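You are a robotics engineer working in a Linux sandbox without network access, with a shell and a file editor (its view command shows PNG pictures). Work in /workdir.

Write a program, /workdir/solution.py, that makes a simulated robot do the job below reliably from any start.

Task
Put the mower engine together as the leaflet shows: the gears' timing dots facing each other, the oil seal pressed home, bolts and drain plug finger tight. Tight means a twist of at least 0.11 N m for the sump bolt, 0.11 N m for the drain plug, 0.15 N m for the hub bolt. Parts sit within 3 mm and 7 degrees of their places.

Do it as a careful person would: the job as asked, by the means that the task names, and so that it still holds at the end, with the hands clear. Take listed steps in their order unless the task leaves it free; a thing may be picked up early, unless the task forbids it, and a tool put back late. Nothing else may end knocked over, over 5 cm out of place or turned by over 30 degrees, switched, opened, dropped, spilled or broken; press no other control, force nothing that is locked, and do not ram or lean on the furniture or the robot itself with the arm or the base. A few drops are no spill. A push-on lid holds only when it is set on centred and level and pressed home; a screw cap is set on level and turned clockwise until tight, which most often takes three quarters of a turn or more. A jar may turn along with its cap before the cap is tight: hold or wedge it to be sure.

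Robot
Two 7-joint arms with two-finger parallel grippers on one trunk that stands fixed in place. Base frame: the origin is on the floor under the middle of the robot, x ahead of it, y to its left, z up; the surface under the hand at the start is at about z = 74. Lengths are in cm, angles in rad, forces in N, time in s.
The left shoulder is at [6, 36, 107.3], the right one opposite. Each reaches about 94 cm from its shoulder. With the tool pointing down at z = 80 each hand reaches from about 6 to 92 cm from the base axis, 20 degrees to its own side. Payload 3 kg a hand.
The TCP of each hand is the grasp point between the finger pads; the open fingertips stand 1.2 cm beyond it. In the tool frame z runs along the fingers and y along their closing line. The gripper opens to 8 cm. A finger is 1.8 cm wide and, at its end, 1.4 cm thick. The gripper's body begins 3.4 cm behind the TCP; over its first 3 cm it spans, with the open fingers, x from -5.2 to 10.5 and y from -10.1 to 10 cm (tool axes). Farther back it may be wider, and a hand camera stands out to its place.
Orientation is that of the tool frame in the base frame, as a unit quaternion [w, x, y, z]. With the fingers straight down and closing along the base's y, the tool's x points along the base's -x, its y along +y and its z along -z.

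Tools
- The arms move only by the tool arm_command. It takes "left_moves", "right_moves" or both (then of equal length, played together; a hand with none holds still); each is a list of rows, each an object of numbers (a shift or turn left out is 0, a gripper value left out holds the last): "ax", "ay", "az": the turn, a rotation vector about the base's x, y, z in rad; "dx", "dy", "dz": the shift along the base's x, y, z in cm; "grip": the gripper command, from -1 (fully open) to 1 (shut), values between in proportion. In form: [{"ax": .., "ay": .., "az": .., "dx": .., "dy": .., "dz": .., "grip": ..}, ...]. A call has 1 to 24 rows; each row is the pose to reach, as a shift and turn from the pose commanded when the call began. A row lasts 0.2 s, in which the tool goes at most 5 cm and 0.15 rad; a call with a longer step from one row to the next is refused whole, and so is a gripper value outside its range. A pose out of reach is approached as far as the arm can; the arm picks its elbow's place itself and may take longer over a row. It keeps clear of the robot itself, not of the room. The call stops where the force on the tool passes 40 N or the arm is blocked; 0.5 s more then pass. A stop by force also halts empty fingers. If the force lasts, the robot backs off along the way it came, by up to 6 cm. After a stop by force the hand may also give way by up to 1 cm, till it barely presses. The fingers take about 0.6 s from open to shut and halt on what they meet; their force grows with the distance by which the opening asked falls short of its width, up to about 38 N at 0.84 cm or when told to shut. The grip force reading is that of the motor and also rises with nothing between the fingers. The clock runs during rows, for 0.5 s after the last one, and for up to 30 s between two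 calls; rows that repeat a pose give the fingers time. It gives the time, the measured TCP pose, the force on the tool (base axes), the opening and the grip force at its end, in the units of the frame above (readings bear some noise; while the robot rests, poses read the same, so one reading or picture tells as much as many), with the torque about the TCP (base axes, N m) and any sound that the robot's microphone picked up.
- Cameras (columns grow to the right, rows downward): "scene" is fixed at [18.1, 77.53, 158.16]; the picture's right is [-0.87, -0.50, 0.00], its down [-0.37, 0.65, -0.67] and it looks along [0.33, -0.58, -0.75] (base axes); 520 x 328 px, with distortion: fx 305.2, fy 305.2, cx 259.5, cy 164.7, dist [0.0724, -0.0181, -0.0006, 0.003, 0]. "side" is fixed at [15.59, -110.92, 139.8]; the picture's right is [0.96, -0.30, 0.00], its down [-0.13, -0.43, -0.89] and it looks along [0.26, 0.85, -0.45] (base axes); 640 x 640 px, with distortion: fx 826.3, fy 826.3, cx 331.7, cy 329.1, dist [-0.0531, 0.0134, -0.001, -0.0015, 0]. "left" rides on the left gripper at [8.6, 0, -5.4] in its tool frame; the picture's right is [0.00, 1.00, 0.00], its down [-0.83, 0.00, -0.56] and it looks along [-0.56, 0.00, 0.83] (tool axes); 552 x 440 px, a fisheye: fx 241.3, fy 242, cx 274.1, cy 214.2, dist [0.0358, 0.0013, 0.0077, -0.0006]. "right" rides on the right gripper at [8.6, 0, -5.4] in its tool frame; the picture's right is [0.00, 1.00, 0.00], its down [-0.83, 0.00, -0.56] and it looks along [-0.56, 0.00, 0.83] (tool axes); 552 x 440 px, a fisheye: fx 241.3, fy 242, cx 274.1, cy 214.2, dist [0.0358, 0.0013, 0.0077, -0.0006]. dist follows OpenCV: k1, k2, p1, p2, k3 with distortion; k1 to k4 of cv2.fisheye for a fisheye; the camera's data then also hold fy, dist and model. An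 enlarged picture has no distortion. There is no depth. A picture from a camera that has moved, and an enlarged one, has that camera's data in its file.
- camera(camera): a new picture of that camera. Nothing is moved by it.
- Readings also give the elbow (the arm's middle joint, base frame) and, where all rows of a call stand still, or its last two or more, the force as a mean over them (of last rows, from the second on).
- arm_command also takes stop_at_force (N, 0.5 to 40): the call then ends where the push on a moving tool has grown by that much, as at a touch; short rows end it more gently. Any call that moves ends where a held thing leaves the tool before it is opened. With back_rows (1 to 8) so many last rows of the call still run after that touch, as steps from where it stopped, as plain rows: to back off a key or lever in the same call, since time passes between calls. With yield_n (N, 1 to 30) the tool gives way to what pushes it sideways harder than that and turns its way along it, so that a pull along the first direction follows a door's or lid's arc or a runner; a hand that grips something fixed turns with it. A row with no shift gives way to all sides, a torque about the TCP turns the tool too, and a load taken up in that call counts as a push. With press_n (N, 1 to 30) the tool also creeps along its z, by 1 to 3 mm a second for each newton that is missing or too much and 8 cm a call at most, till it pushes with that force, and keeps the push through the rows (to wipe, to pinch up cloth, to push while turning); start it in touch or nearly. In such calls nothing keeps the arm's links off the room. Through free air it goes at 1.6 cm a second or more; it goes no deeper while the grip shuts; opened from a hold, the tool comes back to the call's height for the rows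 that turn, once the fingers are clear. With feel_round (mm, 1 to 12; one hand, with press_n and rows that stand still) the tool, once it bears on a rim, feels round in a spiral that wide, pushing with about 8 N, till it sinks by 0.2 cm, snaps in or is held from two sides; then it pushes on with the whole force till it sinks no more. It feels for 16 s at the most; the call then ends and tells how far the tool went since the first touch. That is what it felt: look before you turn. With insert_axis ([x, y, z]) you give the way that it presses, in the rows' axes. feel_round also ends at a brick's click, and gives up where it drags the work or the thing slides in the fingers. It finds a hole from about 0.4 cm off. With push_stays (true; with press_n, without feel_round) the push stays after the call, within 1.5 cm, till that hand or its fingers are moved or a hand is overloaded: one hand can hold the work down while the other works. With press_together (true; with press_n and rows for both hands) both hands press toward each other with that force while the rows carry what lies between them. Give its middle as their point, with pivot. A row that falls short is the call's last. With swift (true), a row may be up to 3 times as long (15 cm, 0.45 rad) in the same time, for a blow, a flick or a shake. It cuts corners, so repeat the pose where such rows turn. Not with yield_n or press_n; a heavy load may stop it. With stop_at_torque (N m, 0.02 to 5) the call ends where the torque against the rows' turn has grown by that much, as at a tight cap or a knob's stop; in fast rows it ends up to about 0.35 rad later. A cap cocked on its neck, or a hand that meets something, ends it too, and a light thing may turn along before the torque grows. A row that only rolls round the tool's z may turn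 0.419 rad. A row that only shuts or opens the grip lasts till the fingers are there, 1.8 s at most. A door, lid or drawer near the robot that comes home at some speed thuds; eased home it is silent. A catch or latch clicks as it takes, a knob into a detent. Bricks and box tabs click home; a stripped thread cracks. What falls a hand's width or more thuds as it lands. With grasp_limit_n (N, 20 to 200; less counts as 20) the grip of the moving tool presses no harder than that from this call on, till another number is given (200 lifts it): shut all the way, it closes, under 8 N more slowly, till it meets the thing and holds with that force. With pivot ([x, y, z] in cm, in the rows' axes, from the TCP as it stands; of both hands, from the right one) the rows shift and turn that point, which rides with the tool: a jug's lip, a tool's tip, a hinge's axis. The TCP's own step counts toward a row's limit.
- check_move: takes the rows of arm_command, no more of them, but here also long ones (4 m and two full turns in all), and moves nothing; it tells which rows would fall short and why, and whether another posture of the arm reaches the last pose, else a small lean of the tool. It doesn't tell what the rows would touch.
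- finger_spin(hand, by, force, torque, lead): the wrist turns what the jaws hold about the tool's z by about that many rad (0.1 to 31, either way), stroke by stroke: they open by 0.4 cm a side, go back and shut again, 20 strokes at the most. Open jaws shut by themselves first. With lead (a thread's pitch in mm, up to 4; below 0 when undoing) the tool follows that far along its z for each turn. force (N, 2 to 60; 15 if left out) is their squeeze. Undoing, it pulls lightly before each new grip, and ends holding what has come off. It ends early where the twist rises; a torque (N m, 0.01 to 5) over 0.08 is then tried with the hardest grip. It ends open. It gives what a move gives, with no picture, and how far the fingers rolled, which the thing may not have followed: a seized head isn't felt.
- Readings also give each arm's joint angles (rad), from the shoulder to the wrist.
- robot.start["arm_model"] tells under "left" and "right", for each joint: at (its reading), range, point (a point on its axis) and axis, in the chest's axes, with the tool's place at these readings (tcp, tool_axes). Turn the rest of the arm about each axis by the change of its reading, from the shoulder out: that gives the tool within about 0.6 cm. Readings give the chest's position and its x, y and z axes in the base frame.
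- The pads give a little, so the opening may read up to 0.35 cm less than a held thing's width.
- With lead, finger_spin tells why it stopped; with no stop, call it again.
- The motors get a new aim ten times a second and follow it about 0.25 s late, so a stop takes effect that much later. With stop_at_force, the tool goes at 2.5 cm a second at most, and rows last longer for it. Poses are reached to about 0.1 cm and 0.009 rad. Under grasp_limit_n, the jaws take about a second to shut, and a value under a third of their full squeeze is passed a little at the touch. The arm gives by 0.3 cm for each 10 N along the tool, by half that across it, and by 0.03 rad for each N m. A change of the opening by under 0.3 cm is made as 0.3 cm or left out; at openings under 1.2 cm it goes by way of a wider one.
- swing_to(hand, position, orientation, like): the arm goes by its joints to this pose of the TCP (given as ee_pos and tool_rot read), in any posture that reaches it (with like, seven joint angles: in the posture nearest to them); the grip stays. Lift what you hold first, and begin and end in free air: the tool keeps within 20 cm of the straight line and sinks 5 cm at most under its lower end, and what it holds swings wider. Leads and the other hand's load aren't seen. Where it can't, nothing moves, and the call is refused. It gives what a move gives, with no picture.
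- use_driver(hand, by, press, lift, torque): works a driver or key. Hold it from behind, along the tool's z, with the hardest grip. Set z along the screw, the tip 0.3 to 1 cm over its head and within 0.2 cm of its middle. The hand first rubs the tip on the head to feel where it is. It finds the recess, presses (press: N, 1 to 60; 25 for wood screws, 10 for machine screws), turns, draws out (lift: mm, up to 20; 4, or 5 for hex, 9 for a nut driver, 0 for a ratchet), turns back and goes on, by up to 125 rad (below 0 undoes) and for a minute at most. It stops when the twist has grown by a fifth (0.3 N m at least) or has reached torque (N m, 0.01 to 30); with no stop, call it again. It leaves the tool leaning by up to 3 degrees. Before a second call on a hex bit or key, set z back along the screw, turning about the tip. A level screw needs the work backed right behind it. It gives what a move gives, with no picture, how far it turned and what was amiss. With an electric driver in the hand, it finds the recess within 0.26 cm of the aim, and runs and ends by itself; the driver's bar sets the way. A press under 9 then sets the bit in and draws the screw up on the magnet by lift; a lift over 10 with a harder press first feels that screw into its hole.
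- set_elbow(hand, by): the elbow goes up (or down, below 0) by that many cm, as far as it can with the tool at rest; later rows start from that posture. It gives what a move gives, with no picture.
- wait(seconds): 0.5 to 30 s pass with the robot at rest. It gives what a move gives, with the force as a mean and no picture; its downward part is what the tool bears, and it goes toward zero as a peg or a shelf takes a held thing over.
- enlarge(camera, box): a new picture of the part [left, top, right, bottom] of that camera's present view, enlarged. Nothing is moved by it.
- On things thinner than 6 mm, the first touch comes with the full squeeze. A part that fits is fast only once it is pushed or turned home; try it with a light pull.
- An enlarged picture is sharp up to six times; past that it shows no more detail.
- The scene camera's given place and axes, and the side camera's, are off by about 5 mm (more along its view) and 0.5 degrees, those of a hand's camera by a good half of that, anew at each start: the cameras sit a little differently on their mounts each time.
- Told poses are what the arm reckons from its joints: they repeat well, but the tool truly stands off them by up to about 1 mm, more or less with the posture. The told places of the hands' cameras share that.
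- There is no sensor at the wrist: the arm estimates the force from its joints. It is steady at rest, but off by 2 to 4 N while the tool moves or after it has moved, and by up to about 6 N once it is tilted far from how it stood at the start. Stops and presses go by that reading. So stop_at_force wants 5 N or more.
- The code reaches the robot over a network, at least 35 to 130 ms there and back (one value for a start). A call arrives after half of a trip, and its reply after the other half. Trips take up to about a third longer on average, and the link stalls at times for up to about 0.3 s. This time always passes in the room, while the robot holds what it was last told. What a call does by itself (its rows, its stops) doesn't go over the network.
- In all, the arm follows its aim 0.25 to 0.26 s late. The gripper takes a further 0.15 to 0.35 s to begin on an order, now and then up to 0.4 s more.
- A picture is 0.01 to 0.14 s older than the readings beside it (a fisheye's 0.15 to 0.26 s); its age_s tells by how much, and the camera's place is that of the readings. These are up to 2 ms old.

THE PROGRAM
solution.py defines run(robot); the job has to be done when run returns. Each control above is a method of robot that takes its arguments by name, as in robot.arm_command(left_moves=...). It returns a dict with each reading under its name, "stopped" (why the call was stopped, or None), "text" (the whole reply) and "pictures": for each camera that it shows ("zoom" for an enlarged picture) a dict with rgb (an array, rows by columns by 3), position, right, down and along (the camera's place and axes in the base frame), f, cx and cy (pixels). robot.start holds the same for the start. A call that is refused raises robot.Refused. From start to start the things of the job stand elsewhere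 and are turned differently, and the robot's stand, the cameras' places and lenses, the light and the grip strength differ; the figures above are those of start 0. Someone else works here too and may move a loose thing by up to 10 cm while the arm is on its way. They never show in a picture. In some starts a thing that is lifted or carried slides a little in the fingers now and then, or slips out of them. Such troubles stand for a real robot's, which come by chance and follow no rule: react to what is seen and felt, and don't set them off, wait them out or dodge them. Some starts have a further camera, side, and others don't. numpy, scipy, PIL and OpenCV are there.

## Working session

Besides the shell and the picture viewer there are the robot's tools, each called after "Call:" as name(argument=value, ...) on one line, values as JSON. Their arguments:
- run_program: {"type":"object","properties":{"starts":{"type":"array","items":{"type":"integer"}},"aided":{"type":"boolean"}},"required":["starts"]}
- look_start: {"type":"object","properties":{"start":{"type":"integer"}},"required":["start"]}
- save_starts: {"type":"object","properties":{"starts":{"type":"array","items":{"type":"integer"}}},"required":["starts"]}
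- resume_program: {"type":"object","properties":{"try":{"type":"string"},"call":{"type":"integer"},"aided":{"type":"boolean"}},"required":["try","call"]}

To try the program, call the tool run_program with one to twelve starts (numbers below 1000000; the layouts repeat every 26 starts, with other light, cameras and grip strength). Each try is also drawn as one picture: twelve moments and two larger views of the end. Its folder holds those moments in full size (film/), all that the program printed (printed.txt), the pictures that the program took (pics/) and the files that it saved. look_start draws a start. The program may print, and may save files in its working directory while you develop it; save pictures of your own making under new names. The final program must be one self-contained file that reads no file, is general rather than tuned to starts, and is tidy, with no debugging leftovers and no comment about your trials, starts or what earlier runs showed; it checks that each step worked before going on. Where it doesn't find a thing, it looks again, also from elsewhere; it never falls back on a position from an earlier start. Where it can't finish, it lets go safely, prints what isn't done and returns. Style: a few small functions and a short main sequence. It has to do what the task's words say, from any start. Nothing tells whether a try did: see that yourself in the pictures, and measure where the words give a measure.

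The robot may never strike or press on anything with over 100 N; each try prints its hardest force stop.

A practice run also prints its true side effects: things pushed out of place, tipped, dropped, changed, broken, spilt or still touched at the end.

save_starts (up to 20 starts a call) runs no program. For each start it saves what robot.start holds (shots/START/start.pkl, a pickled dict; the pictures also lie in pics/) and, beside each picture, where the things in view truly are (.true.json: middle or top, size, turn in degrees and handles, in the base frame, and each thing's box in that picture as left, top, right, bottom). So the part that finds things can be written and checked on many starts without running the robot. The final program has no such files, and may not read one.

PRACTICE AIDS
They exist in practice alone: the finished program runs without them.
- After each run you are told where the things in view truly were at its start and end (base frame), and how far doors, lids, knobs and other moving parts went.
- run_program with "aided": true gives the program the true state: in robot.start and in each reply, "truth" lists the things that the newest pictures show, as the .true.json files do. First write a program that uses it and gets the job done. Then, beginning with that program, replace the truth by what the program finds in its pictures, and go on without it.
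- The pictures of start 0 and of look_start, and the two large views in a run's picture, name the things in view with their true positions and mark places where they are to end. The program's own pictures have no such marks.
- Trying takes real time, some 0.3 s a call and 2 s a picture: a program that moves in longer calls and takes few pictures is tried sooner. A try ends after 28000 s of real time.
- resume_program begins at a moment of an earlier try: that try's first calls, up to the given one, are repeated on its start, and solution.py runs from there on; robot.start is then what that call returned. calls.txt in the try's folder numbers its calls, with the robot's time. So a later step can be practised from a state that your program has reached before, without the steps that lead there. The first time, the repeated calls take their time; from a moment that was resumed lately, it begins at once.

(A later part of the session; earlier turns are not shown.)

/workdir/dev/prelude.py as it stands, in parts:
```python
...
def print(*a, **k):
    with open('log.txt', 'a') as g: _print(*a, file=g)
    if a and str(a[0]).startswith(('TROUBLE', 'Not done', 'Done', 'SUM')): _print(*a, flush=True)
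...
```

View /tmp/m.png

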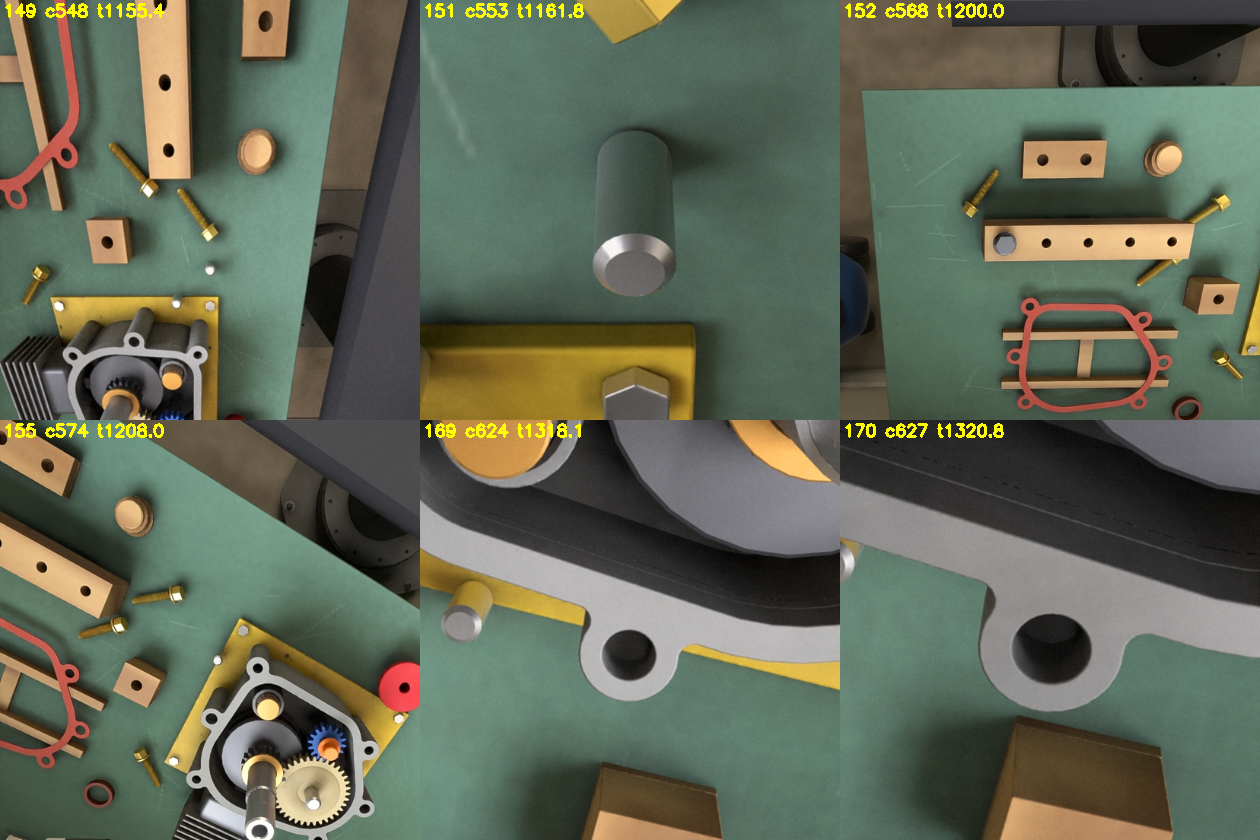

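```bash
cd /workdir && cat runs/055_start56/printed.txt; ls runs/055_start56 | head; cat src/e_planning.py
```

```text
Trouble: the washer slipped out.
Trouble: the spool is not where it was.
Trouble: the dowel slipped out.
Trouble: the fingers missed the dowel.
Trouble: the dowel sits 0.5 cm too high.
Trouble: the fingers missed the dowel.
Trouble: the fingers missed the dowel.
Trouble: the arm did not get there.
Trouble: the fingers missed the dowel.
Trouble: the fingers missed the dowel.
Trouble: the fingers missed the dowel.
Trouble: the dowel is not where it was.
Trouble: the fingers missed the dowel.
Trouble: no hand can look there.
Trouble: the fingers missed the dowel.
Not done: dowel, gasket, cover, sump bolt, drain plug, seal, pulley, hub, hub bolt (the fingers missed the dowel).
calls.txt
film
film.png
pics
printed.txt
solution.py


# ------------------------------------------------------------------------------------- planning

BENCH_LEVEL, CRUISE = 74, 34
Fit = collections.namedtuple('Fit', 'seats mouth tips width drop spins play least_drop', defaults=(24, .8, 0))
FITS = {  # where a part sits and first meets the engine; how it is gripped, and how far it may slide down by itself
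    'crank gear': Fit([(0, 0, 7)], 18.15, 1.28, 3.1, 1.3, 1),
    'camshaft': Fit([(*CAM, 2.4)], 4.1, 6.2, 1.44, .3, 1),
    'strainer': Fit([(*STRAINER, 5.8)], 7.22, 1.9, 2, .3),
    'governor gear': Fit([(*GOVERNOR, 7)], 10, 1.3, 1.6, .6, 16),
    'washer': Fit([(0, 0, 9.2)], 18.15, .05, 3.8, 1),
    'spool': Fit([(*GOVERNOR, 9.05)], 10, .45, 1.3, .4),
    'dowel': Fit([(*at, 6.8) for at in DOWEL_HOLES], 8, 1.45, 1, .2),
    'gasket': Fit([(0, 0, 8)], 9.2, -.7, .87, .95, 1),
    'cover': Fit([(0, 0, 8.12)], 16.6, 3.5, 4.36, .3, 1),
    'sump bolt': Fit([(*at, 7.72) for at in BOLT_HOLES], 11.1, 4.58, 1.25, 2.5, 24, 1.2, 1.8),
    'drain plug': Fit([(*DRAIN, 11.2)], 11.6, 1.62, 1.7, .2, 6),
    'seal': Fit([(0, 0, 13)], 18.15, .36, .55, 5),
    'pulley': Fit([(0, 0, 13.9)], 18.15, .6, 4.8, 1),
    'hub': Fit([(0, 0, 15.7)], 18.15, 1.9, 5.2, .3),
    'hub bolt': Fit([(0, 0, 17.6)], 18.9, 2.76, 1.6, .6),
}
THREADED, SOFT, FIXTURES = ('sump bolt', 'drain plug', 'hub bolt'), ('gasket', 'seal'), ('case', 'racks')
FASTENERS = (*THREADED, 'seal')
TILTS = (0, 15, -15, 30, -30, 40, -40, 50, -50, 58)
COVER_WEIGHT = (-1.6, 2.4, 0)
PROD = 'shut on the head of a sump bolt'  # in place of an opening: the bolt serves as a thin, long finger
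Grasps = collections.namedtuple('Grasps', 'tools cost width opening ends', defaults=[None])
Plan = collections.namedtuple('Plan', 'cost hand grasp width opening fetch_joints seat seat_joints', defaults=[None])


class Thing:
    """A part, a fixture or an unknown obstacle, and where it is."""

    def __init__(self, kind, frame, model=None):
        self.kind, self.frame, self.model = kind, frame, model or MODELS[kind]
        self.seated = self.fast = False

    @property
    def place(self):
        return self.frame[:3, 3]

    @property
    def middle(self):
        return carry(self.frame, self.model.height / 2 * Z)

    @property
    def foot(self):
        """The point under the middle that is as low as the thing reaches."""
        return np.r_[self.middle[:2], self.place[2] - self.model.tipped(tilt_of(self.frame))[2, 3]]

    @property
    def upright(self):
        return tilt_of(self.frame) < .1

    @property
    def lying(self):
        """Whether it is a bolt on its side."""
        return self.kind in THREADED and .6 < tilt_of(self.frame) < 2.4

    @property
    def resting(self):
        """Whether it is tilted as it would be on a bare floor."""
        return abs(np.array(self.model.rests) - tilt_of(self.frame)).min() < .01

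    @property
    def round(self):
        return FITS[self.kind].spins == 24 and self.kind not in THREADED

    def reversed(self, frame):
        """The frame with the thing turned end for end."""
        return frame @ pose(self.model.height * Z, turn(math.pi * X))

    def rolls(self, frame):
        """The frame with each turn that a hexagon head may have."""
        return frame @ spins(60)[range(-5, 5) if self.kind in THREADED else [0]]

    def blocks(self):
        """Upright prisms from the floor up that cover the thing."""
        lean = math.sin(tilt_of(self.frame))
        for prism in self.model.prisms:
            ends = carry(self.frame, [(x, y, z) for x, y, _ in prism.circles for z in (prism.low, prism.high)])
            radii = np.repeat(prism.circles[:, 2], 2) + .14 * (isinstance(prism, Gear) or self.kind == 'racks')
            circles = np.c_[ends[:, :2], radii][::1 if lean > .1 else 2]
            yield Prism(circles, 0, (ends[:, 2] + lean * radii).max(), None if lean > .1 else prism.wall)

    def corners(self, margin):
        """Points round the thing, to aim a picture at."""
        middles = carry(self.frame, [(x, y, z) for prism in self.model.prisms for x, y, _ in prism.circles
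                                     for z in (prism.low, prism.high)])
        radii = np.array([r for prism in self.model.prisms for r in prism.circles[:, 2] for _ in range(2)])
        ways = np.r_[np.eye(3), -np.eye(3)] @ self.frame[:3, :3].T
        reach = radii[:, None] * [1, 1, 0, 1, 1, 0] + margin
        return (middles[:, None] + reach[..., None] * ways).reshape(-1, 3)


@functools.cache
def hand_skin(opening):
    """Points on the hand, each with the room that it needs."""
    if opening is PROD:
        fit = FITS['sump bolt']
        bolt = carry(inv(upright_grasp(fit.tips, 0)), MODELS['sump bolt'].skin(.35))
        return np.r_[np.c_[bolt, np.full(len(bolt), .1)], hand_skin(fit.width)]
    pads = Model(fingers(opening)).skin(.35)
    return np.r_[np.c_[pads, np.where(pads[:, 2] > -1, .03, .12)], np.c_[BODY_SKIN, np.full(len(BODY_SKIN), .3)]]


def sides(blocks, points, reach):
    """For each block near the points: the block, which points, and their level distance from it."""
    order = points[:, 2].argsort()
    x, y, z = points[order].T.copy()
    for block in blocks:
        near = np.flatnonzero(abs(x[:z.searchsorted(block.high + reach)] - block.middle[0]) < block.radius + reach)
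        near = order[near[abs(y[near] - block.middle[1]) < block.radius + reach]]
        if len(near):
            yield block, near, block.gap(points[near])


def crowding(blocks, points, room, steep=np.inf):
    """A cost for each set of points: it grows as they near the blocks, and steeply where one lacks its room."""
    count, size = points.shape[:2]
    points, cost = points.reshape(-1, 3), np.zeros(count)
    for block, near, side in sides(blocks, points, 2 + room.max()):
        gaps = np.full(count, 9.)
        np.minimum.at(gaps, near // size, corner_distance(side, points[near, 2] - block.high) - room[near % size])
        cost += np.where(gaps < 0, 1 + steep * (abs(gaps) + .1), np.exp(-abs(gaps) / .4))
    return cost


def hand_crowding(blocks, tools, opening, costs=0.):
    """Adds the crowding of the open hand to the costs of poses; a few of its points weed out most poses first."""
    skin, crowd = hand_skin(opening), np.where(np.isfinite(costs), np.zeros(len(tools)), np.inf)
    for points in (skin[::23], skin):
        free = np.isfinite(crowd)
        crowd[free] = crowding(blocks, spread(tools[free], points), points[:, 3]) if free.any() else 0
    return costs + crowd


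def lift_needed(blocks, points, room):
    """How far each set of points has to rise for every point to have its room above the blocks."""
    count, size = points.shape[:2]
    points, lift = points.reshape(-1, 3), np.zeros(count)
    for block, near, side in sides(blocks, points, room.max()):
        need = room[near % size]
        np.maximum.at(lift, near // size, (side < need) * (block.high + need - points[near, 2]))
    return lift


def snagged(thing, tools, opening):
    """Which poses the open hand can't come straight down to without touching a thing."""
    points, hit = spread(inv(thing.frame) @ tools, hand_skin(opening)), np.zeros(len(tools), bool)
    for lift in (0, .5, 1, 1.7, 2.6, 4):
        above = points + lift * thing.frame[2, :3]
        near = np.nonzero(abs(above).max(-1) < max(thing.model.radius, thing.model.height))
        hit[near[0][thing.model.distance(above[near]) < 0]] = True
    return hit


def spread(tools, points):
    return points[:, :3] @ tools[:, :3, :3].mT + tools[:, None, :3, 3]


def raised(frames, lifts):
    frames = frames.copy()
    frames[..., 2, 3] += lifts
    return frames


def spins(count):
    return np.array([flat(0, 0, 0, k * 2 * math.pi / count) for k in range(count)])


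def upright_grasp(tips, tilt):
    """The tool over the z axis, leaning about its closing line, with its lowest corner at a height."""
    low, aside = 1.2 * math.cos(tilt) + .9 * abs(math.sin(tilt)), 1.2 * abs(math.sin(tilt)) - .9 * math.cos(tilt)
    return pose((math.copysign(max(aside, 0), tilt), 0, tips + low), turn(tilt * Y)) @ DOWN


def band_grips(model):
    """Frames on the band of a soft ring, away from any ears, with their y axis across it."""
    rim, out = next(model.prisms[0].outlines(min(.8, 4 / model.radius)))
    middles = rim - out * model.prisms[0].wall / 2
    free = np.all([np.ones(len(rim)), *(ear.beside(middles) > .9 for ear in model.prisms[1:])], 0)
    return np.array([flat(*at, heading(way) + side * math.pi / 2)
                     for at, way in zip(middles[free], out[free]) for side in (-1, 1)])


@functools.cache
def top_grasps(kind):
    """Grasps of a part from its upper end."""
    fit, soft, own, families = FITS[kind], kind in SOFT, list(Thing(kind, np.eye(4)).blocks()), []
    sides = band_grips(MODELS[kind]) if soft else spins(12)[1::2] if kind in THREADED else spins(24)
    for short, tilt in itertools.product((0, .35)[:1 + (fit.tips < 0)], np.radians(TILTS[3 * soft:])):
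        tools = sides @ upright_grasp(fit.tips + short, tilt)
        sag = .6 * abs(tools[:, :3, 1] @ np.cross(COVER_WEIGHT, Z)) * (kind == 'cover')
        costs = 2 * abs(tilt) + 4 * short + sag + hand_crowding(own, tools, fit.width + .9)
        families.append(Grasps(tools, costs, fit.width, fit.width + .9))
    return families


def lying_grasps(thing, floor):
    """Grasps of a bolt, by its shank or its head, that leave its tip free."""
    shank, flange = thing.model.prisms[1:3]
    local = inv(flat(*thing.place[:2], floor + .08, heading(thing.frame[:3, 2]))) @ thing.frame
    crest, face = carry(local, (0, 0, flange.low))[0] - flange.radius * local[2, 2], carry(local, (0, 0, flange.high))
    for lean in np.radians([50, 40, 30, 15, 0]):
        grasps = upright_grasp(0, lean) @ spins(2)
        corner = carry(grasps[0], (-.9, 0, 1.2))[0]
        if shank.high > 4:
            x = crest - .2 - corner - (2 * flange.radius - .2) * math.tan(lean)
            yield Grasps(inv(local) @ flat(x, 0) @ grasps, 2 * abs(lean - .4), 2 * shank.radius, 2 * shank.radius + .9)
        if lean:
            x, z = face[0] + .1 + 1.8 * math.cos(lean) - corner, max(0, face[2] - 1.8 * math.sin(lean))
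            width, cost = FITS[thing.kind].width, 1.5 + .7 * (shank.high > 4) + 2 * abs(lean - .6)
            yield Grasps(inv(local) @ flat(x, 0, z) @ grasps, cost, width, width + .9)


def pinched(tools, points, margin):
    """Which of the points lie between the pads, grown by a margin, and their span along the closing line."""
    x, y, z = np.moveaxis(spread(inv(tools), points), -1, 0)
    between = (abs(x) < .9 + margin) & (z < 1.2 + margin)
    return between, np.where(between, y, 9).min(1), np.where(between, y, -9).max(1)


def rough_grasps(thing, floor, chance, square, count=1200):
    """Random grasps across and along a thing, however it rests; only square ones are sure to hold it as it is."""
    along, skew, lean, roll, offset, lift = chance.uniform(-1, 1, (6, count, 1))
    side, length, tilted = np.arange(count)[:, None] % 6, thing.model.height, math.sin(tilt_of(thing.frame)) > .1
    yaw, free, thin = math.pi * (side + skew), tilted and not square, tilted and thing.middle[2] < floor + 1.2
    endwise, lean = (side < 2) & free, 1.15 * np.cbrt(lean) if square else .95 * lean
    skew, roll = free * np.where(endwise, .15, .8) * skew ** 3, free * np.where(endwise, .15, .45) * roll ** 3
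    yaw = heading(thing.frame[:3, 2]) + skew + math.pi * (side + endwise / 2) if tilted else yaw
    tools = np.tile(np.eye(4), (count, 1, 1))
    tools[:, :3, :3] = axes = turn(yaw * Z) @ turn(roll * X) @ turn(lean * Y) @ DOWN[:3, :3]
    tools[:, :3, 3] = carry(thing.frame, (.5 + .55 * along) * length * Z)
    tools[:, :3, 3] += .9 * offset * axes[..., 0] - (.6 + .4 * square * lift) * axes[..., 2]
    lowest = floor + .08 + abs(axes[:, 2]) @ (.9, 2.4, 1.2)
    tools[:, 2, 3] = lowest + .5 * lift[:, 0] ** 4 if thin else np.maximum(lowest, tools[:, 2, 3])
    skin = carry(thing.frame, thing.model.skin(max(.25, thing.model.radius / 10)))
    (_, low, high), (_, firm_low, firm_high) = pinched(tools, skin, .12), pinched(tools, skin, -.12)
    tools[:, :3, 3] += axes[..., 1] * ((low + high) / 2)[:, None]
    held = length * pinched(tools, carry(thing.frame, np.linspace(0, length, 50)[:, None] * Z), -.05)[0].mean(1)
    costs = (3 * abs(np.sin(2 * skew)) + abs(lean) + 3 * abs(roll) + abs(along) + endwise)[:, 0] + 1.5 / (held + .05)
    firm = (held > min(.25, length / 4)) & (firm_high - firm_low > high - low - .1 - .5 * abs(skew[:, 0]))
    firm &= (skin @ axes[..., 2].T).min(0) - (tools[:, :3, 3] * axes[..., 2]).sum(1) > -3.1
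    openings = np.ceil((high - low + .45 + .3 * square) / .25) * .25
    for opening in np.unique(openings[firm & (openings < 8)]):
        some = firm & (openings == opening)
        yield Grasps(inv(thing.frame) @ tools[some], costs[some], None, opening)


def put_down(thing, grasps, tilt):
    """The grasps, with the thing's frames over the origin of a floor: as it is, or at a tilt with the hand on top."""
    frames = np.array([shifted(thing.frame, -thing.foot) if tilt is None else
                       thing.model.tipped(tilt) @ flat(0, 0, 0, -heading(tool[:3, 2])) for tool in grasps.tools])
    skin = hand_skin(grasps.opening)
    lifts = np.maximum(0, (skin[:, 3] + .03 - spread(frames @ grasps.tools, skin)[..., 2]).max(1))
    return grasps._replace(cost=grasps.cost + np.where(lifts < .4, 3 * lifts, np.inf), ends=raised(frames, lifts))


def righting_tilts(thing):
    """Tilts to let a tumbled thing go at, so that it comes to rest nearer to upright; the best first."""
    model, now = thing.model, tilt_of(thing.frame)
    ends = {tilt: max(model.settled(tilt - .2), model.settled(tilt + min(.2, .6 * tilt)))
            for tilt in (*model.rests, .15, *LEANS[25::25])}
    tilts = [tilt for tilt, end in ends.items() if end < now - .1 and abs(tilt - end) < .9 and now - tilt < 1.8]
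    return sorted(tilts, key=lambda tilt: (ends[tilt], abs(tilt - ends[tilt])))[:8]


def rough_pushes(thing, floor, finger, over, draws):
    """Poses with one fingertip beside a thing or just over its crest, by seven numbers each; they end pushed along."""
    (opening, side), (yaw, lean, roll, course, gap, lift, along) = finger, draws.T[..., None]
< truncated 15 characters > = np.tile(np.eye(4), (len(draws), 1, 1)), turn(math.pi * course * Z)[..., 0]
    tools[:, :3, :3] = turn(math.pi * yaw * Z) @ turn(.7 * roll * X) @ turn(1.15 * lean * Y) @ DOWN[:3, :3]
    hand = hand_skin(opening)[:-len(BODY_SKIN)]
    pad = spread(tools, hand[hand[:, 2] > 4] if opening is PROD else Model(fingers(opening)[3 * side:][:1]).skin(.35))
    lowest = pad[..., 2].min(1, keepdims=True)
    tips = np.c_[np.average(pad[..., :2], 1, (pad[..., 2:] < lowest[:, None] + .5 - .4 * over) * np.ones(2)), lowest]
    skin = thing.model.skin(max(.5, thing.model.radius / 8))
    skin = carry(thing.frame, skin[skin[:, 2].argsort()])
    spots = skin[((norm(skin[:, None, :2] - skin[:, :2], axis=-1) < .6) * (skin[:, 2] - skin[:, 2:])).max(1) < (.08 if over else 99)]
    spots, gap = spots[((along[:, 0] + 1) / 2 * len(spots)).astype(int)], .15 + .15 * gap if over else 1.5 + gap
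    spots[:, 2] = spots[:, 2] + .3 if over else floor + .12 + lift[:, 0] ** 4 * np.maximum(0, spots[:, 2] - floor - .4)
    tools[:, :3, 3] = spots - tips - gap * ways
    askew = abs(np.cross(ways, spots - skin.mean(0))[:, 2]) / max(thing.model.radius, thing.model.height / 2)
    ends, tools = pose() + np.zeros((len(draws), 1, 1)), inv(thing.frame) @ tools
    ends[:, :3, 3] = (2.5 + gap) * ways - .5 * over * Z
    grazing = np.maximum(0, .15 - thing.model.distance(spread(tools, hand[::7])).min(1))
    skimming = 3 if over else 2 * np.clip(spots[:, 2] - thing.middle[2] + .4, 0, 1)
    costs = 5 * askew + abs(lean[:, 0]) + abs(roll[:, 0]) + 20 * grazing + skimming + (opening is PROD)
    return Grasps(tools, costs, None, opening, ends @ thing.frame)


def bred(cost_of, chance, size, count=300):
    """Rows of size numbers between -1 and 1, bred from random ones for low cost."""
    draws = chance.uniform(-1, 1, (2 * count, size))
    for step in np.geomspace(.25, .04, 8):
        best = draws[cost_of(draws).argsort()[:count // 6]]
        draws = (np.r_[best, best.repeat(5, 0) + chance.normal(0, step, (5 * len(best), size))] + 1) % 2 - 1
    return draws


class Scene:
    """What is known of the bench, and the hands that work on it."""

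    def __init__(self, hands):
        self.hands, self.things, self.level = hands, [], BENCH_LEVEL
        self.bench = self.case = self.bare = self.task = self.trail = None
        self.just_seen, self.setbacks, self.chance = False, 0, np.random.default_rng(0)

    def place_engine(self, bench):
        self.bench, self.level, self.case, self.trail = bench, bench[2, 3], Thing('case', bench, CASE), bench[:3, 3]
        self.things = [self.case, Thing('racks', bench, RACKS)]

    def loose(self, *kinds):
        return [thing for thing in self.things if thing.kind in (kinds or FITS) and not thing.seated]

    def fitted(self, kind):
        return [thing for thing in self.things if thing.kind == kind and thing.seated]

    def unfastened(self, kind):
        """The parts of a kind that stand in their seats but have yet to be tightened or pressed home."""
        return [thing for at in FITS[kind].seats if kind in FASTENERS for thing in self.fitted(kind)
                if not thing.fast and norm((thing.place - carry(self.bench, at))[:2]) < 1]

    def seats(self, kind):
        """The seats for a kind of part that are still empty."""
        seats = [self.bench @ flat(*at) for at in FITS[kind].seats]
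        return [seat for seat in seats if not any(norm((thing.frame - seat)[:2, 3]) < 1 for thing in self.fitted(kind))]

    def whim(self, size=None):
        """Random costs that grow with the setbacks, so that a failed way isn't just tried again."""
        return min(self.setbacks, 4) * self.chance.random(size)

    def blocks(self, but=None):
        top = box(-200, 200, -200, 200, 0, self.level)
        return [top, *(block for thing in self.things if thing is not but for block in thing.blocks())]

    def screens(self, but=None):
        return [(thing.model, thing.frame) for thing in self.things if thing is not but]

    def floor(self, feet):
        """The height of the fixed thing that a loose one stands on, given its foot."""
        fixed = [block for thing in self.things if thing.seated or thing.kind in FIXTURES for block in thing.blocks()]
        return np.max([np.where((block.gap(feet) < .3) & (block.high < feet[..., 2] + .75), block.high, self.level)
                       for block in fixed], 0)

    def perch(self, hand, tools):
        """The poses at cruising height above these; far ones are drawn in a little."""
        tools, out = raised(tools, self.level + CRUISE - tools[..., 2, 3]), tools[..., :2, 3] - hand.arm.shoulder[:2]
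        tools[..., :2, 3] -= unit(out) * np.clip(norm(out, axis=-1, keepdims=True) - 74, 0, 5)
        return tools

    def reach(self, hand, tools, costs, blocks):
        """Adds the arm's strain to the costs of tool poses; gives the postures at cruising height too."""
        costs, joints, open_ones = costs.copy(), np.zeros((len(tools), 7)), np.flatnonzero(np.isfinite(costs))
        if len(open_ones):
            tools = tools[open_ones]
            low, strain = hand.arm.postures(tools)
            halfway, between = hand.arm.solve(raised(tools, self.level + 14 - tools[:, 2, 3]), low, 12)
            joints[open_ones], above = hand.arm.solve(self.perch(hand, tools), halfway, 20)
            crowd = crowding([hand.arm.other_shoulder, *blocks], hand.arm.balls(low), FOREARM[:, 2])
            costs[open_ones] += strain + (between + above) / 2 + crowd
        return costs, joints

    def releases(self, tools, fit, width, blocks):
        """The lowest tool poses above these that leave room for the fingers, shut and open; and their costs."""
        skin = np.r_[hand_skin(round(width - .1, 2)), hand_skin(fit.width + fit.play)]
        lifts = np.maximum(fit.least_drop, lift_needed(blocks, spread(tools, skin), skin[:, 3] + .1))
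        tools = raised(tools, lifts)
        cost = hand_crowding(blocks, tools, fit.width + fit.play, np.where(lifts > fit.drop, np.inf, .3 * lifts))
        return tools, cost + 3 * np.maximum(0, -tools[:, 2, 0] - .3)

    def fetches(self, thing, families):
        """For each hand and each family of grasps: what they cost, and the postures above them."""
        blocks = self.blocks(thing)
        screens = [block for block in blocks if 0 < block.distance(thing.middle) < 9 and block.high > thing.middle[2] + 2]
        for grasps in families:
            tools = thing.frame @ grasps.tools
            crowd = hand_crowding(blocks, tools, grasps.opening, grasps.cost)
            crowd = hand_crowding(blocks, tools, 0, crowd) if thing.kind in SOFT else crowd
            eyes = spread(raised(tools, 3.5), np.array([CAMERA_PLACE]))[:, 0]
            crowd += 2 * np.any([block.hides(eyes, thing.middle) for block in screens], 0)
            some = np.argsort(crowd)[:min(200, np.isfinite(crowd).sum())]
            crowd[np.setdiff1d(range(len(crowd)), some[~snagged(thing, tools[some], grasps.opening)][:80])] = np.inf
            for hand in self.hands:
                yield hand, grasps, *self.reach(hand, tools, crowd + self.whim() + self.whim(len(tools)), blocks)

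    def plan(self, thing, seat, only=None):
        """The best way for a hand to bring a thing to a seat, or None; if only one hand may, it holds it in line."""
        fit, blocks, best = FITS[thing.kind], self.blocks(thing), Plan(np.inf, *[None] * 7)
        families = lying_grasps(thing, self.floor(thing.foot)) if thing.lying else top_grasps(thing.kind)
        for hand, grasps, fetch, joints in self.fetches(thing, families[:1] if only else families):
            if fetch.min() < best.cost and only in (None, hand):
                count = len(fetch) if fit.spins == 1 else 2 if thing.lying else 1
                some = np.repeat([k for k in fetch.argsort()[:count] if fetch[k] < best.cost], fit.spins)
                tools = seat @ np.tile(spins(fit.spins), (len(some) // fit.spins, 1, 1)) @ grasps.tools[some]
                tools, cost = self.releases(tools, fit, grasps.width, blocks)
                cost, end_joints = self.reach(hand, tools, cost + fetch[some], blocks)
                k = cost.argmin()
                if cost[k] < best.cost:
                    grasp = grasps.tools[some[k]]
                    best = Plan(cost[k], hand, grasp, *grasps[2:4], joints[some[k]], tools[k] @ inv(grasp), end_joints[k])
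        return best if best.hand else None

    def plan_upright(self, tips, opening, sweeps=(10,)):
        """The best hand, pose and posture with the fingertips at a point, and the first sweep that it can turn by."""
        tools, blocks = pose(tips + 1.2 * Z) @ spins(72) @ DOWN, self.blocks()
        crowd = hand_crowding(blocks, tools, opening)
        reaches = [(hand, *self.reach(hand, tools, crowd, blocks)) for hand in self.hands]
        for sweep in sweeps:
            windows, options = (np.arange(72)[:, None] - np.arange(sweep // 5 + 1)) % 72, []
            for hand, costs, joints in reaches:
                jumps = abs(np.diff(joints[windows], axis=1)).max((1, 2)) > .6
                costs = np.where(jumps, np.inf, costs[windows].max(1) + costs[windows].mean(1))
                k = costs.argmin()
                options.append((costs[k] + .3 * (abs(hand.tool[1, 3]) > 55), hand, tools[k], joints[k]))
            cost, *way = min(options, key=lambda option: option[0])
            if cost < np.inf:
                return *way, rad(sweep)
        raise Trouble('no hand has room there')

    def room(self, thing, spots):
        """How far the spots are from all other things; low ones count as farther off."""
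        return np.min([block.beside(spots) + 4 * (block.high < self.level + 4) for block in self.blocks(thing)[1:]], 0)

    def clearings(self, thing):
        """Spots of bare bench top, the roomiest and handiest first."""
        spots, chosen = self.bare, []
        worth = 2 * np.minimum(self.room(thing, spots), thing.model.radius + 11) - .08 * norm(spots - thing.place, axis=1)
        worth -= .15 * abs(spots[:, 0] - 52) + .1 * abs(spots[:, 1]) + .8 * np.maximum(0, spots[:, 0].min() + 6 - spots[:, 0])
        for spot in spots[np.argsort(-worth)]:
            if len(chosen) < 5 and all(norm(spot - other) > 9 for other in chosen):
                chosen.append(spot)
        return chosen

    def draw(self, thing, deal, rounds):
        """Plans for the best few of the grasps that deal gives at random; hard places get more rounds."""
        plans = []
        for patience in range(rounds):
            plans += [Plan(costs[k], hand, grasps.tools[k], *grasps[2:4], joints[k], grasps.ends[k])
                      for hand, grasps, costs, joints in self.fetches(thing, deal())
                      for k in [costs.argmin()] if costs[k] < np.inf]
            if any(plan.cost < 3.5 + patience / 4 + self.setbacks for plan in plans):
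                break
        return sorted(plans, key=lambda plan: plan.cost)[:3]

    def holds(self, thing, tilt=None):
        """Ways to take hold of a thing and to put it down again: as it is, or at a tilt."""
        def deal():
            families = top_grasps(thing.kind) if big else rough_grasps(thing, floor, self.chance, tilt is not None)
            return (put_down(thing, grasps, tilt) for grasps in families)

        big, floor = thing.model.radius > 5, self.floor(thing.foot)
        return self.draw(thing, deal, 1 if big else 20 if tilt is None else 6)

    def within_reach(self, thing):
        """Whether a hand could take a thing to its seat or right it, as far as it is known how it will rest."""
        if thing.upright or thing.lying:
            return self.plan(thing, self.seats(thing.kind)[0])
        return not thing.resting or any(self.holds(thing, tilt) for tilt in righting_tilts(thing)[:3])

    def plan_shift(self, thing, tilt=None):
        """A way to set a thing down on bare bench top, at a tilt or so that it can go on from there."""
        start, blocks = thing.frame, self.blocks(thing)
        for plan, spot in itertools.product(self.holds(thing, tilt), self.clearings(thing)):
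            frames = pose(spot) @ spins(12) @ plan.seat
            tools = frames @ plan.grasp
            costs, ends = self.reach(plan.hand, tools, hand_crowding(blocks, tools, plan.opening + .5), blocks)
            for k in np.argsort(costs + abs(ends - plan.fetch_joints).max(1) / 4)[:min(3, np.isfinite(costs).sum())]:
                thing.frame = frames[k]
                onward, thing.frame = tilt is not None or self.within_reach(thing), start
                if onward:
                    return plan._replace(seat=frames[k], seat_joints=ends[k])
        return None

    def worth(self, thing, spots):
        """How good the spots are for a thing: roomy, within easy reach and near to the bare bench top."""
        far = np.min([norm((spots - hand.arm.shoulder)[:, :2], axis=1) for hand in self.hands], 0)
        off = norm(spots[:, None, :2] - self.bare[::3, :2], axis=-1).min(1)
        return np.minimum(self.room(thing, spots), 10) - np.maximum(0, far - 72) - np.maximum(0, off - 5)

    def plan_nudge(self, thing):
        """A way to move a thing a little towards a better spot with one fingertip, beside it or on it; or None."""
        def pushes(way, draws):
            grasps = rough_pushes(thing, floor, *way, draws)
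            moves, skin = grasps.ends - thing.frame, hand_skin(grasps.opening)[::23]
            costs = grasps.cost + course_costs[((draws[:, 3] + 1) * 18).astype(int)]
            for share in (0, 1):
                costs += crowding(blocks, spread((thing.frame + share * moves) @ grasps.tools, skin), skin[:, 3] + .2, 10) / 3
            return grasps._replace(cost=costs + 8 * np.maximum(0, -(thing.frame @ grasps.tools)[:, 0, 2] - .1))

        def deal():
            for way in [*itertools.product(((0, 0), (7.5, 0), (7.5, 1)), (False, True)), *[((PROD, 0), False)] * prods]:
                grasps = pushes(way, bred(lambda draws: pushes(way, draws).cost, self.chance, 7))
                costs = np.where(grasps.cost < np.percentile(grasps.cost, 40), grasps.cost, np.inf)
                for frames in (grasps.ends, (grasps.ends + thing.frame) / 2):
                    costs = hand_crowding(blocks, frames @ grasps.tools, grasps.opening, costs)
                yield grasps._replace(cost=costs)

        blocks, floor, ways = self.blocks(thing), self.floor(thing.foot), -3 * spins(72)[1::2, :3, 0]
        core, prods = carry(thing.frame, thing.model.skin(.5)), 3 * bool(self.unfastened('sump bolt'))
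        core += .25 * unit(thing.middle - core)
        course_costs = 3 - self.worth(thing, thing.middle + ways) + self.worth(thing, thing.middle[None])
        for share in (.33, .66, 1):
            course_costs += 3 * np.minimum(lift_needed(blocks, core + share * ways[:, None], np.zeros(len(core))), 1)
        return next(iter(self.draw(thing, deal, 3)), None)
```

```bash
cd /workdir && cp solution.py dev/solution_055.py && cat > solution.py <<'EOF'
def run(robot):
    s = robot.start
    for k in ('t', 'left_ee_pos', 'right_ee_pos', 'left_tool_rot', 'right_tool_rot', 'left_opening', 'right_opening', 'stopped'):
        print(k, s.get(k))
    print(s['text'][:600])
    for i in range(6):
        r = robot.camera(camera='scene')
        print(r.get('t'), [(t.get('name'), t.get('middle')) for t in r.get('truth', []) if 'dowel' in str(t.get('name'))] if isinstance(r.get('truth'), list) else str(r.get('truth'))[:500])
        robot.wait(seconds=.5)
EOF
cat src/g_survey.py | head -230
```

```text
# --------------------------------------------------------------------------------------- survey

def station(scene, hands, eye, points, tilts=(0, 15), height=CRUISE):
    """Bring a camera to about above eye, facing the points; returns the hand that got there most easily."""
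    options, blocks = [], scene.blocks()
    for hand in hands:
        ways = grid(tilts, range(0, 360, 30), (0, 7, 14))
        back = unit(hand.arm.shoulder[:2] + (45, 0) - eye[:2])
        tools = np.array([pose(axes=turn(rad(yaw) * Z) @ turn(rad(tilt) * Y)) @ DOWN for tilt, yaw, _ in ways])
        tools[:, :2, 3] = eye[:2] + ways[:, 2:] * back - (tools @ hand.camera)[:, :2, 3]
        tools[:, 2, 3] = scene.level + height
        framed = np.array([hand.framed(hand.view_from(tool).pixels(points)).mean() for tool in tools])
        costs = hand_crowding(blocks, raised(tools, -3), 8, 10 * (1 - framed) + ways[:, 2] / 4)
        costs, joints = scene.reach(hand, tools, costs, blocks)
        costs += .3 * abs(joints - hand.reading('joint angles')).max(1)
        k = costs.argmin()
        options.append((costs[k] + .8 * (abs(hand.tool[1, 3]) > 55), hand, tools[k], joints[k]))
    cost, hand, tool, joints = min(options, key=lambda option: option[0])
    if cost == np.inf:
        raise Trouble('no hand can look there')
    fly(scene, hand, tool, joints)
    if height < CRUISE or hand.opening < 7.5:
        hand.move(tool, grip=8)
    return hand


def vantage(scene, hands, eye, points, *ways):
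    return station(scene, hands, eye, points, *ways).look(points)


def peek(scene, thing, shun=None):
    """Station a hand for a slanting view of a thing, from a side where little hides it and far from shun."""
    eyes, points = ring(thing.middle + 26 * Z, 13), thing.corners(0)[::3] + .1 * Z
    hidden = [np.any([model.hides(carry(inv(frame), points), carry(inv(frame), eye))
                      for model, frame in scene.screens(thing)], 0).mean() for eye in eyes]
    costs = 10 * np.array(hidden) + norm(eyes[:, :2] - (45, 0), axis=1) / 20 + scene.whim(len(eyes)) / 2
    costs += 0 if shun is None else np.maximum(0, 20 - norm((eyes - shun)[:, :2], axis=1)) / 2
    return station(scene, scene.hands, eyes[costs.argmin()], thing.corners(2.5), (0, 15, -15), 27)


def ring(middle, radius):
    return middle + radius * spins(12)[:, :3, 0]


def spot_case(views):
    """The bench frame, roughly: the crankcase stands on the largest patch of yellow."""
    xs, ys = np.arange(20, 100, .5), np.arange(-55, 55, .5)
    spots, yellow = grid(xs, ys, [BENCH_LEVEL]), 0
    for view in views:
        red, green, blue = view.sample(view.pixels(spots).reshape(len(xs), -1, 2)).reshape(-1, 3).T
        yellow += (green - blue > np.maximum(.27 * green, 2.5 * abs(red - green))) & view.sees(spots)
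    mass = cv2.GaussianBlur(cv2.blur(np.minimum(yellow, 1).astype('f4').reshape(len(xs), -1), (44, 39)), (0, 0), 6)
    frames = [flat(*spots[mass.argmax()], yaw) @ flat(*-PLATE.middle) for yaw in np.linspace(-.3, .3, 11)]
    frame = likeliest(CASE, views, frames, grid(*[np.linspace(-9, 9, 55)] * 2, (-1, 0, 1)), .33, pull=.005)
    return refine(CASE, views, frame, (.5, .5, .5, 0, 0, .03), .5)


def find_case(scene):
    views = [hand.look() for hand in scene.hands]
    for y in (0, -25, 25, None):
        frame, share = spot_case(views)
        if share > .45:
            return frame
        if y is not None:
            views = [station(scene, scene.hands, np.array([45, y]), ring(np.array([55, y, BENCH_LEVEL]), 20)).look()]
    raise Trouble('the engine is not in sight')


def fit_mount(views, bench):
    """The bench frame from pictures of the crankcase from several sides; corrects the views' mount."""
    shifts, rows, seen = grid(*[np.linspace(-1.8, 1.8, 25)] * 2, np.linspace(-1.5, 1.5, 5)), [.3 * np.eye(6)[3:]], [0 * Z]
    for view in views:
        frame = likeliest(CASE, [view], [bench], shifts, .2, pull=.01)
        frame, share = refine(CASE, [view], frame, (.3, .3, .5, 0, 0, .02), .3)
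        rows.append(3 * share ** 2 * np.c_[np.eye(3), -view.told[:3, :3]])
        seen.append(3 * share ** 2 * (frame - bench)[:3, 3])
    shift, mount = np.linalg.lstsq(np.concatenate(rows), np.concatenate(seen))[0].reshape(2, 3)
    for view in views:
        view.set_mount(view.mount + np.r_[mount, 0, 0, 0])
    frame, share = refine(CASE, views, shifted(bench, shift), (.5, .5, .5, 0, 0, .02, .3, .3, .5, .008, .008, .008), .3)
    if share < .5:
        raise Trouble('the engine does not show clearly')
    return frame


def pad_offset(view, tool, opening):
    """How far from their true place the camera sees the dark faces of the finger pads."""
    pads = Model([box(side * (opening / 2 + .066), side * (opening / 2 + 1.005), -.5, 1, 0, .75, seen='top')
                  for side in (-1, 1)], .05)
    frame = tool @ pose(axes=np.c_[Y, Z, X])
    near = likeliest(pads, [view], [frame], grid(*[np.linspace(-.4, .4, 17)] * 3), .05, pull=.1)
    seen, share = refine(pads, [view], near, (.2, .2, .2), .12)
    return (seen - frame)[:3, 3] * (share > .6)


def calibrate(scene):
    """Correct the cameras' mounts by the crankcase and the fingers; gives the bench frame and the pictures."""
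    frames, pictures, middle = [], [], carry(scene.bench, ENGINE_MIDDLE)
    for hand in scene.hands:
        views = [vantage(scene, [hand], middle + aside, ring(middle, 11), [tilt], 27)
                 for aside, tilt in (((-17, 0, 0), -10), ((0, 13, 0), 0), ((-2, 0, 0), 35), ((0, -13, 0), 0))]
        frame, whole = fit_mount(views, scene.bench), hand.look()
        for _ in range(5):
            offset = pad_offset(View(whole.lens, views[0].mount), hand.tool, hand.opening)
            views[0].mount[:3] -= offset @ whole.told[:3, :3]
            frame = refine(CASE, views, frame, (.2, .2, .2, 0, 0, .005, 0, 0, 0, .005, .005, .005), .2)[0]
        hand.mount = views[0].mount
        frames.append(frame)
        pictures += views
    return flat(*np.mean(frames, 0)[:3, 3], heading(np.mean(frames, 0)[:3, 0])), pictures


def overview(scene):
    """Pictures of the whole work area; after setbacks from other places, and close round the engine too."""
    spots = [(x, y, 0) for y, xs in ((-33, (-4, 16)), (-8, (16, -4)), (16, (-4, 16)), (41, (16, -4))) for x in xs]
    eyes = np.array(spots) * (1.6, 1.2, 0) - (7.6, 0, 0) + np.clip(3 * (scene.whim((8, 3)) - scene.whim((8, 3))), -7, 7)
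    ways = [(eye, ring(spot, 20), (0, 15), CRUISE) for eye, spot in zip(carry(scene.bench, eyes), carry(scene.bench, spots))]
    if scene.setbacks:
        middle = carry(scene.bench, ENGINE_MIDDLE)
        ways[4:4] = [(eye, ring(middle - 4 * Z, 12), (0, 15), 27) for eye in ring(middle, 10)[scene.setbacks % 3::3]]
    views = []
    for way in ways:
        with contextlib.suppress(Trouble):
            views.append(vantage(scene, scene.hands, *way))
    return views
```

Call:
resume_program(try="055_start56", call=562, aided=true)

```text
start 56: the program ran to its end; ended at 1195 s after 12 calls; force stops 0; side effects: en dowel0 is still touched; picture: runs/056_start56/film.png
truly, at the start (base frame, cm): crank gear middle [51.7, 44.7, 75.1], turned 78.0 degrees; camshaft middle [72.6, 33.1, 78.0], turned -28.0 degrees; governor gear middle [33.3, 17.6, 75.1], turned 79.0 degrees; governor spool middle [40.0, 9.3, 74.7], turned -10.0 degrees; oil strainer middle [28.6, -17.6, 75.5], turned 60.0 degrees; thrust washer middle [29.5, -28.5, 75.5], turned -90.0 degrees; dowel pin middle [33.7, -18.7, 75.2], turned 170.0 degrees; dowel pin middle [37.3, -15.5, 75.8], turned -116.0 degrees; sump gasket middle [51.1, -33.8, 75.3], turned -90.0 degrees; sump cover middle [34.3, 31.9, 76.6], turned -8.0 degrees; drive pulley middle [64.6, 20.1, 74.9], turned 157.0 degrees; drive hub middle [30.4, 2.2, 75.6], turned -145.0 degrees; oil seal middle [58.9, -20.6, 74.4], turned 91.0 degrees; sump bolt middle [34.4, -24.1, 74.6], turned -105.0 degrees; sump bolt middle [32.6, -46.5, 74.6], turned -157.0 degrees; sump bolt middle [52.9, -16.7, 74.6], turned 108.0 degrees
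truly, at the end (base frame, cm): crank gear middle [43.0, -7.2, 82.1], turned -90.0 degrees; camshaft middle [43.0, -1.8, 80.4], turned -89.0 degrees; governor gear middle [38.0, -3.2, 82.1], turned -94.0 degrees; governor spool middle [37.9, -3.1, 83.8], turned 8.0 degrees; oil strainer middle [37.6, -9.6, 81.3], turned 120.0 degrees; thrust washer middle [43.0, -7.2, 83.3], turned -151.0 degrees; dowel pin middle [10.7, -2.4, 10.0], turned 66.0 degrees; dowel pin middle [37.3, -15.5, 75.8], turned -116.0 degrees; sump gasket middle [51.1, -33.8, 75.3], turned -90.0 degrees; sump cover middle [34.3, 31.9, 76.6], turned -8.0 degrees; drive pulley middle [64.6, 20.1, 74.9], turned 157.0 degrees; drive hub middle [30.4, 2.2, 75.6], turned -145.0 degrees; oil seal middle [58.9, -20.6, 74.4], turned 91.0 degrees; sump bolt middle [35.0, -23.6, 74.7], turned 34.0 degrees; sump bolt middle [32.6, -46.5, 74.6], turned -157.0 degrees; sump bolt middle [52.9, -16.7, 74.6], turned 108.0 degrees
t 1188.4
left_ee_pos [32.34, -6.22, 90.85]
right_ee_pos [30.01, -62.01, 111.95]
left_tool_rot [-0.012, 0.973, 0.229, -0.005]
right_tool_rot [-0.001, -0.001, 1.0, -0.002]
left_opening 0.99
right_opening 2.11
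stopped None
t: 1188.4
left_ee_pos: [32.34, -6.22, 90.85]
left_tool_rot: [-0.012, 0.973, 0.229, -0.005]
left_wrist_force: [-1.6, 0.5, -0.9]
left_mean force: [-1.54, 0.43, -0.93]
left_ft_torque: [0.17, -0.32, -0.03]
left_opening: 0.99
left_grasp_force: 0.1
left_joint angles: [0.761, 0.124, 0.25, 2.382, -0.049, 0.663, -1.632]
left_elbow: [13.18, 26.4, 137.71]
right_ee_pos: [30.01, -62.01, 111.95]
right_tool_rot: [-0.001, -0.001, 1.0, -0.002]
right_wrist_force: [1.1, 0.2, -1.7]
right_mean force: [1.11, 0.22, -1.55]
right_ft_torque: [0.08, 0.12, -0.04]
right_opening: 2.11
right_grasp_force: 0.1
right_joint ang
None [('dowel pin', None), ('dowel pin', None)]
None [('dowel pin', None), ('dowel pin', None)]
None [('dowel pin', None), ('dowel pin', None)]
None [('dowel pin', None), ('dowel pin', None)]
None [('dowel pin', None), ('dowel pin', None)]
None [('dowel pin', None), ('dowel pin', None)]
```

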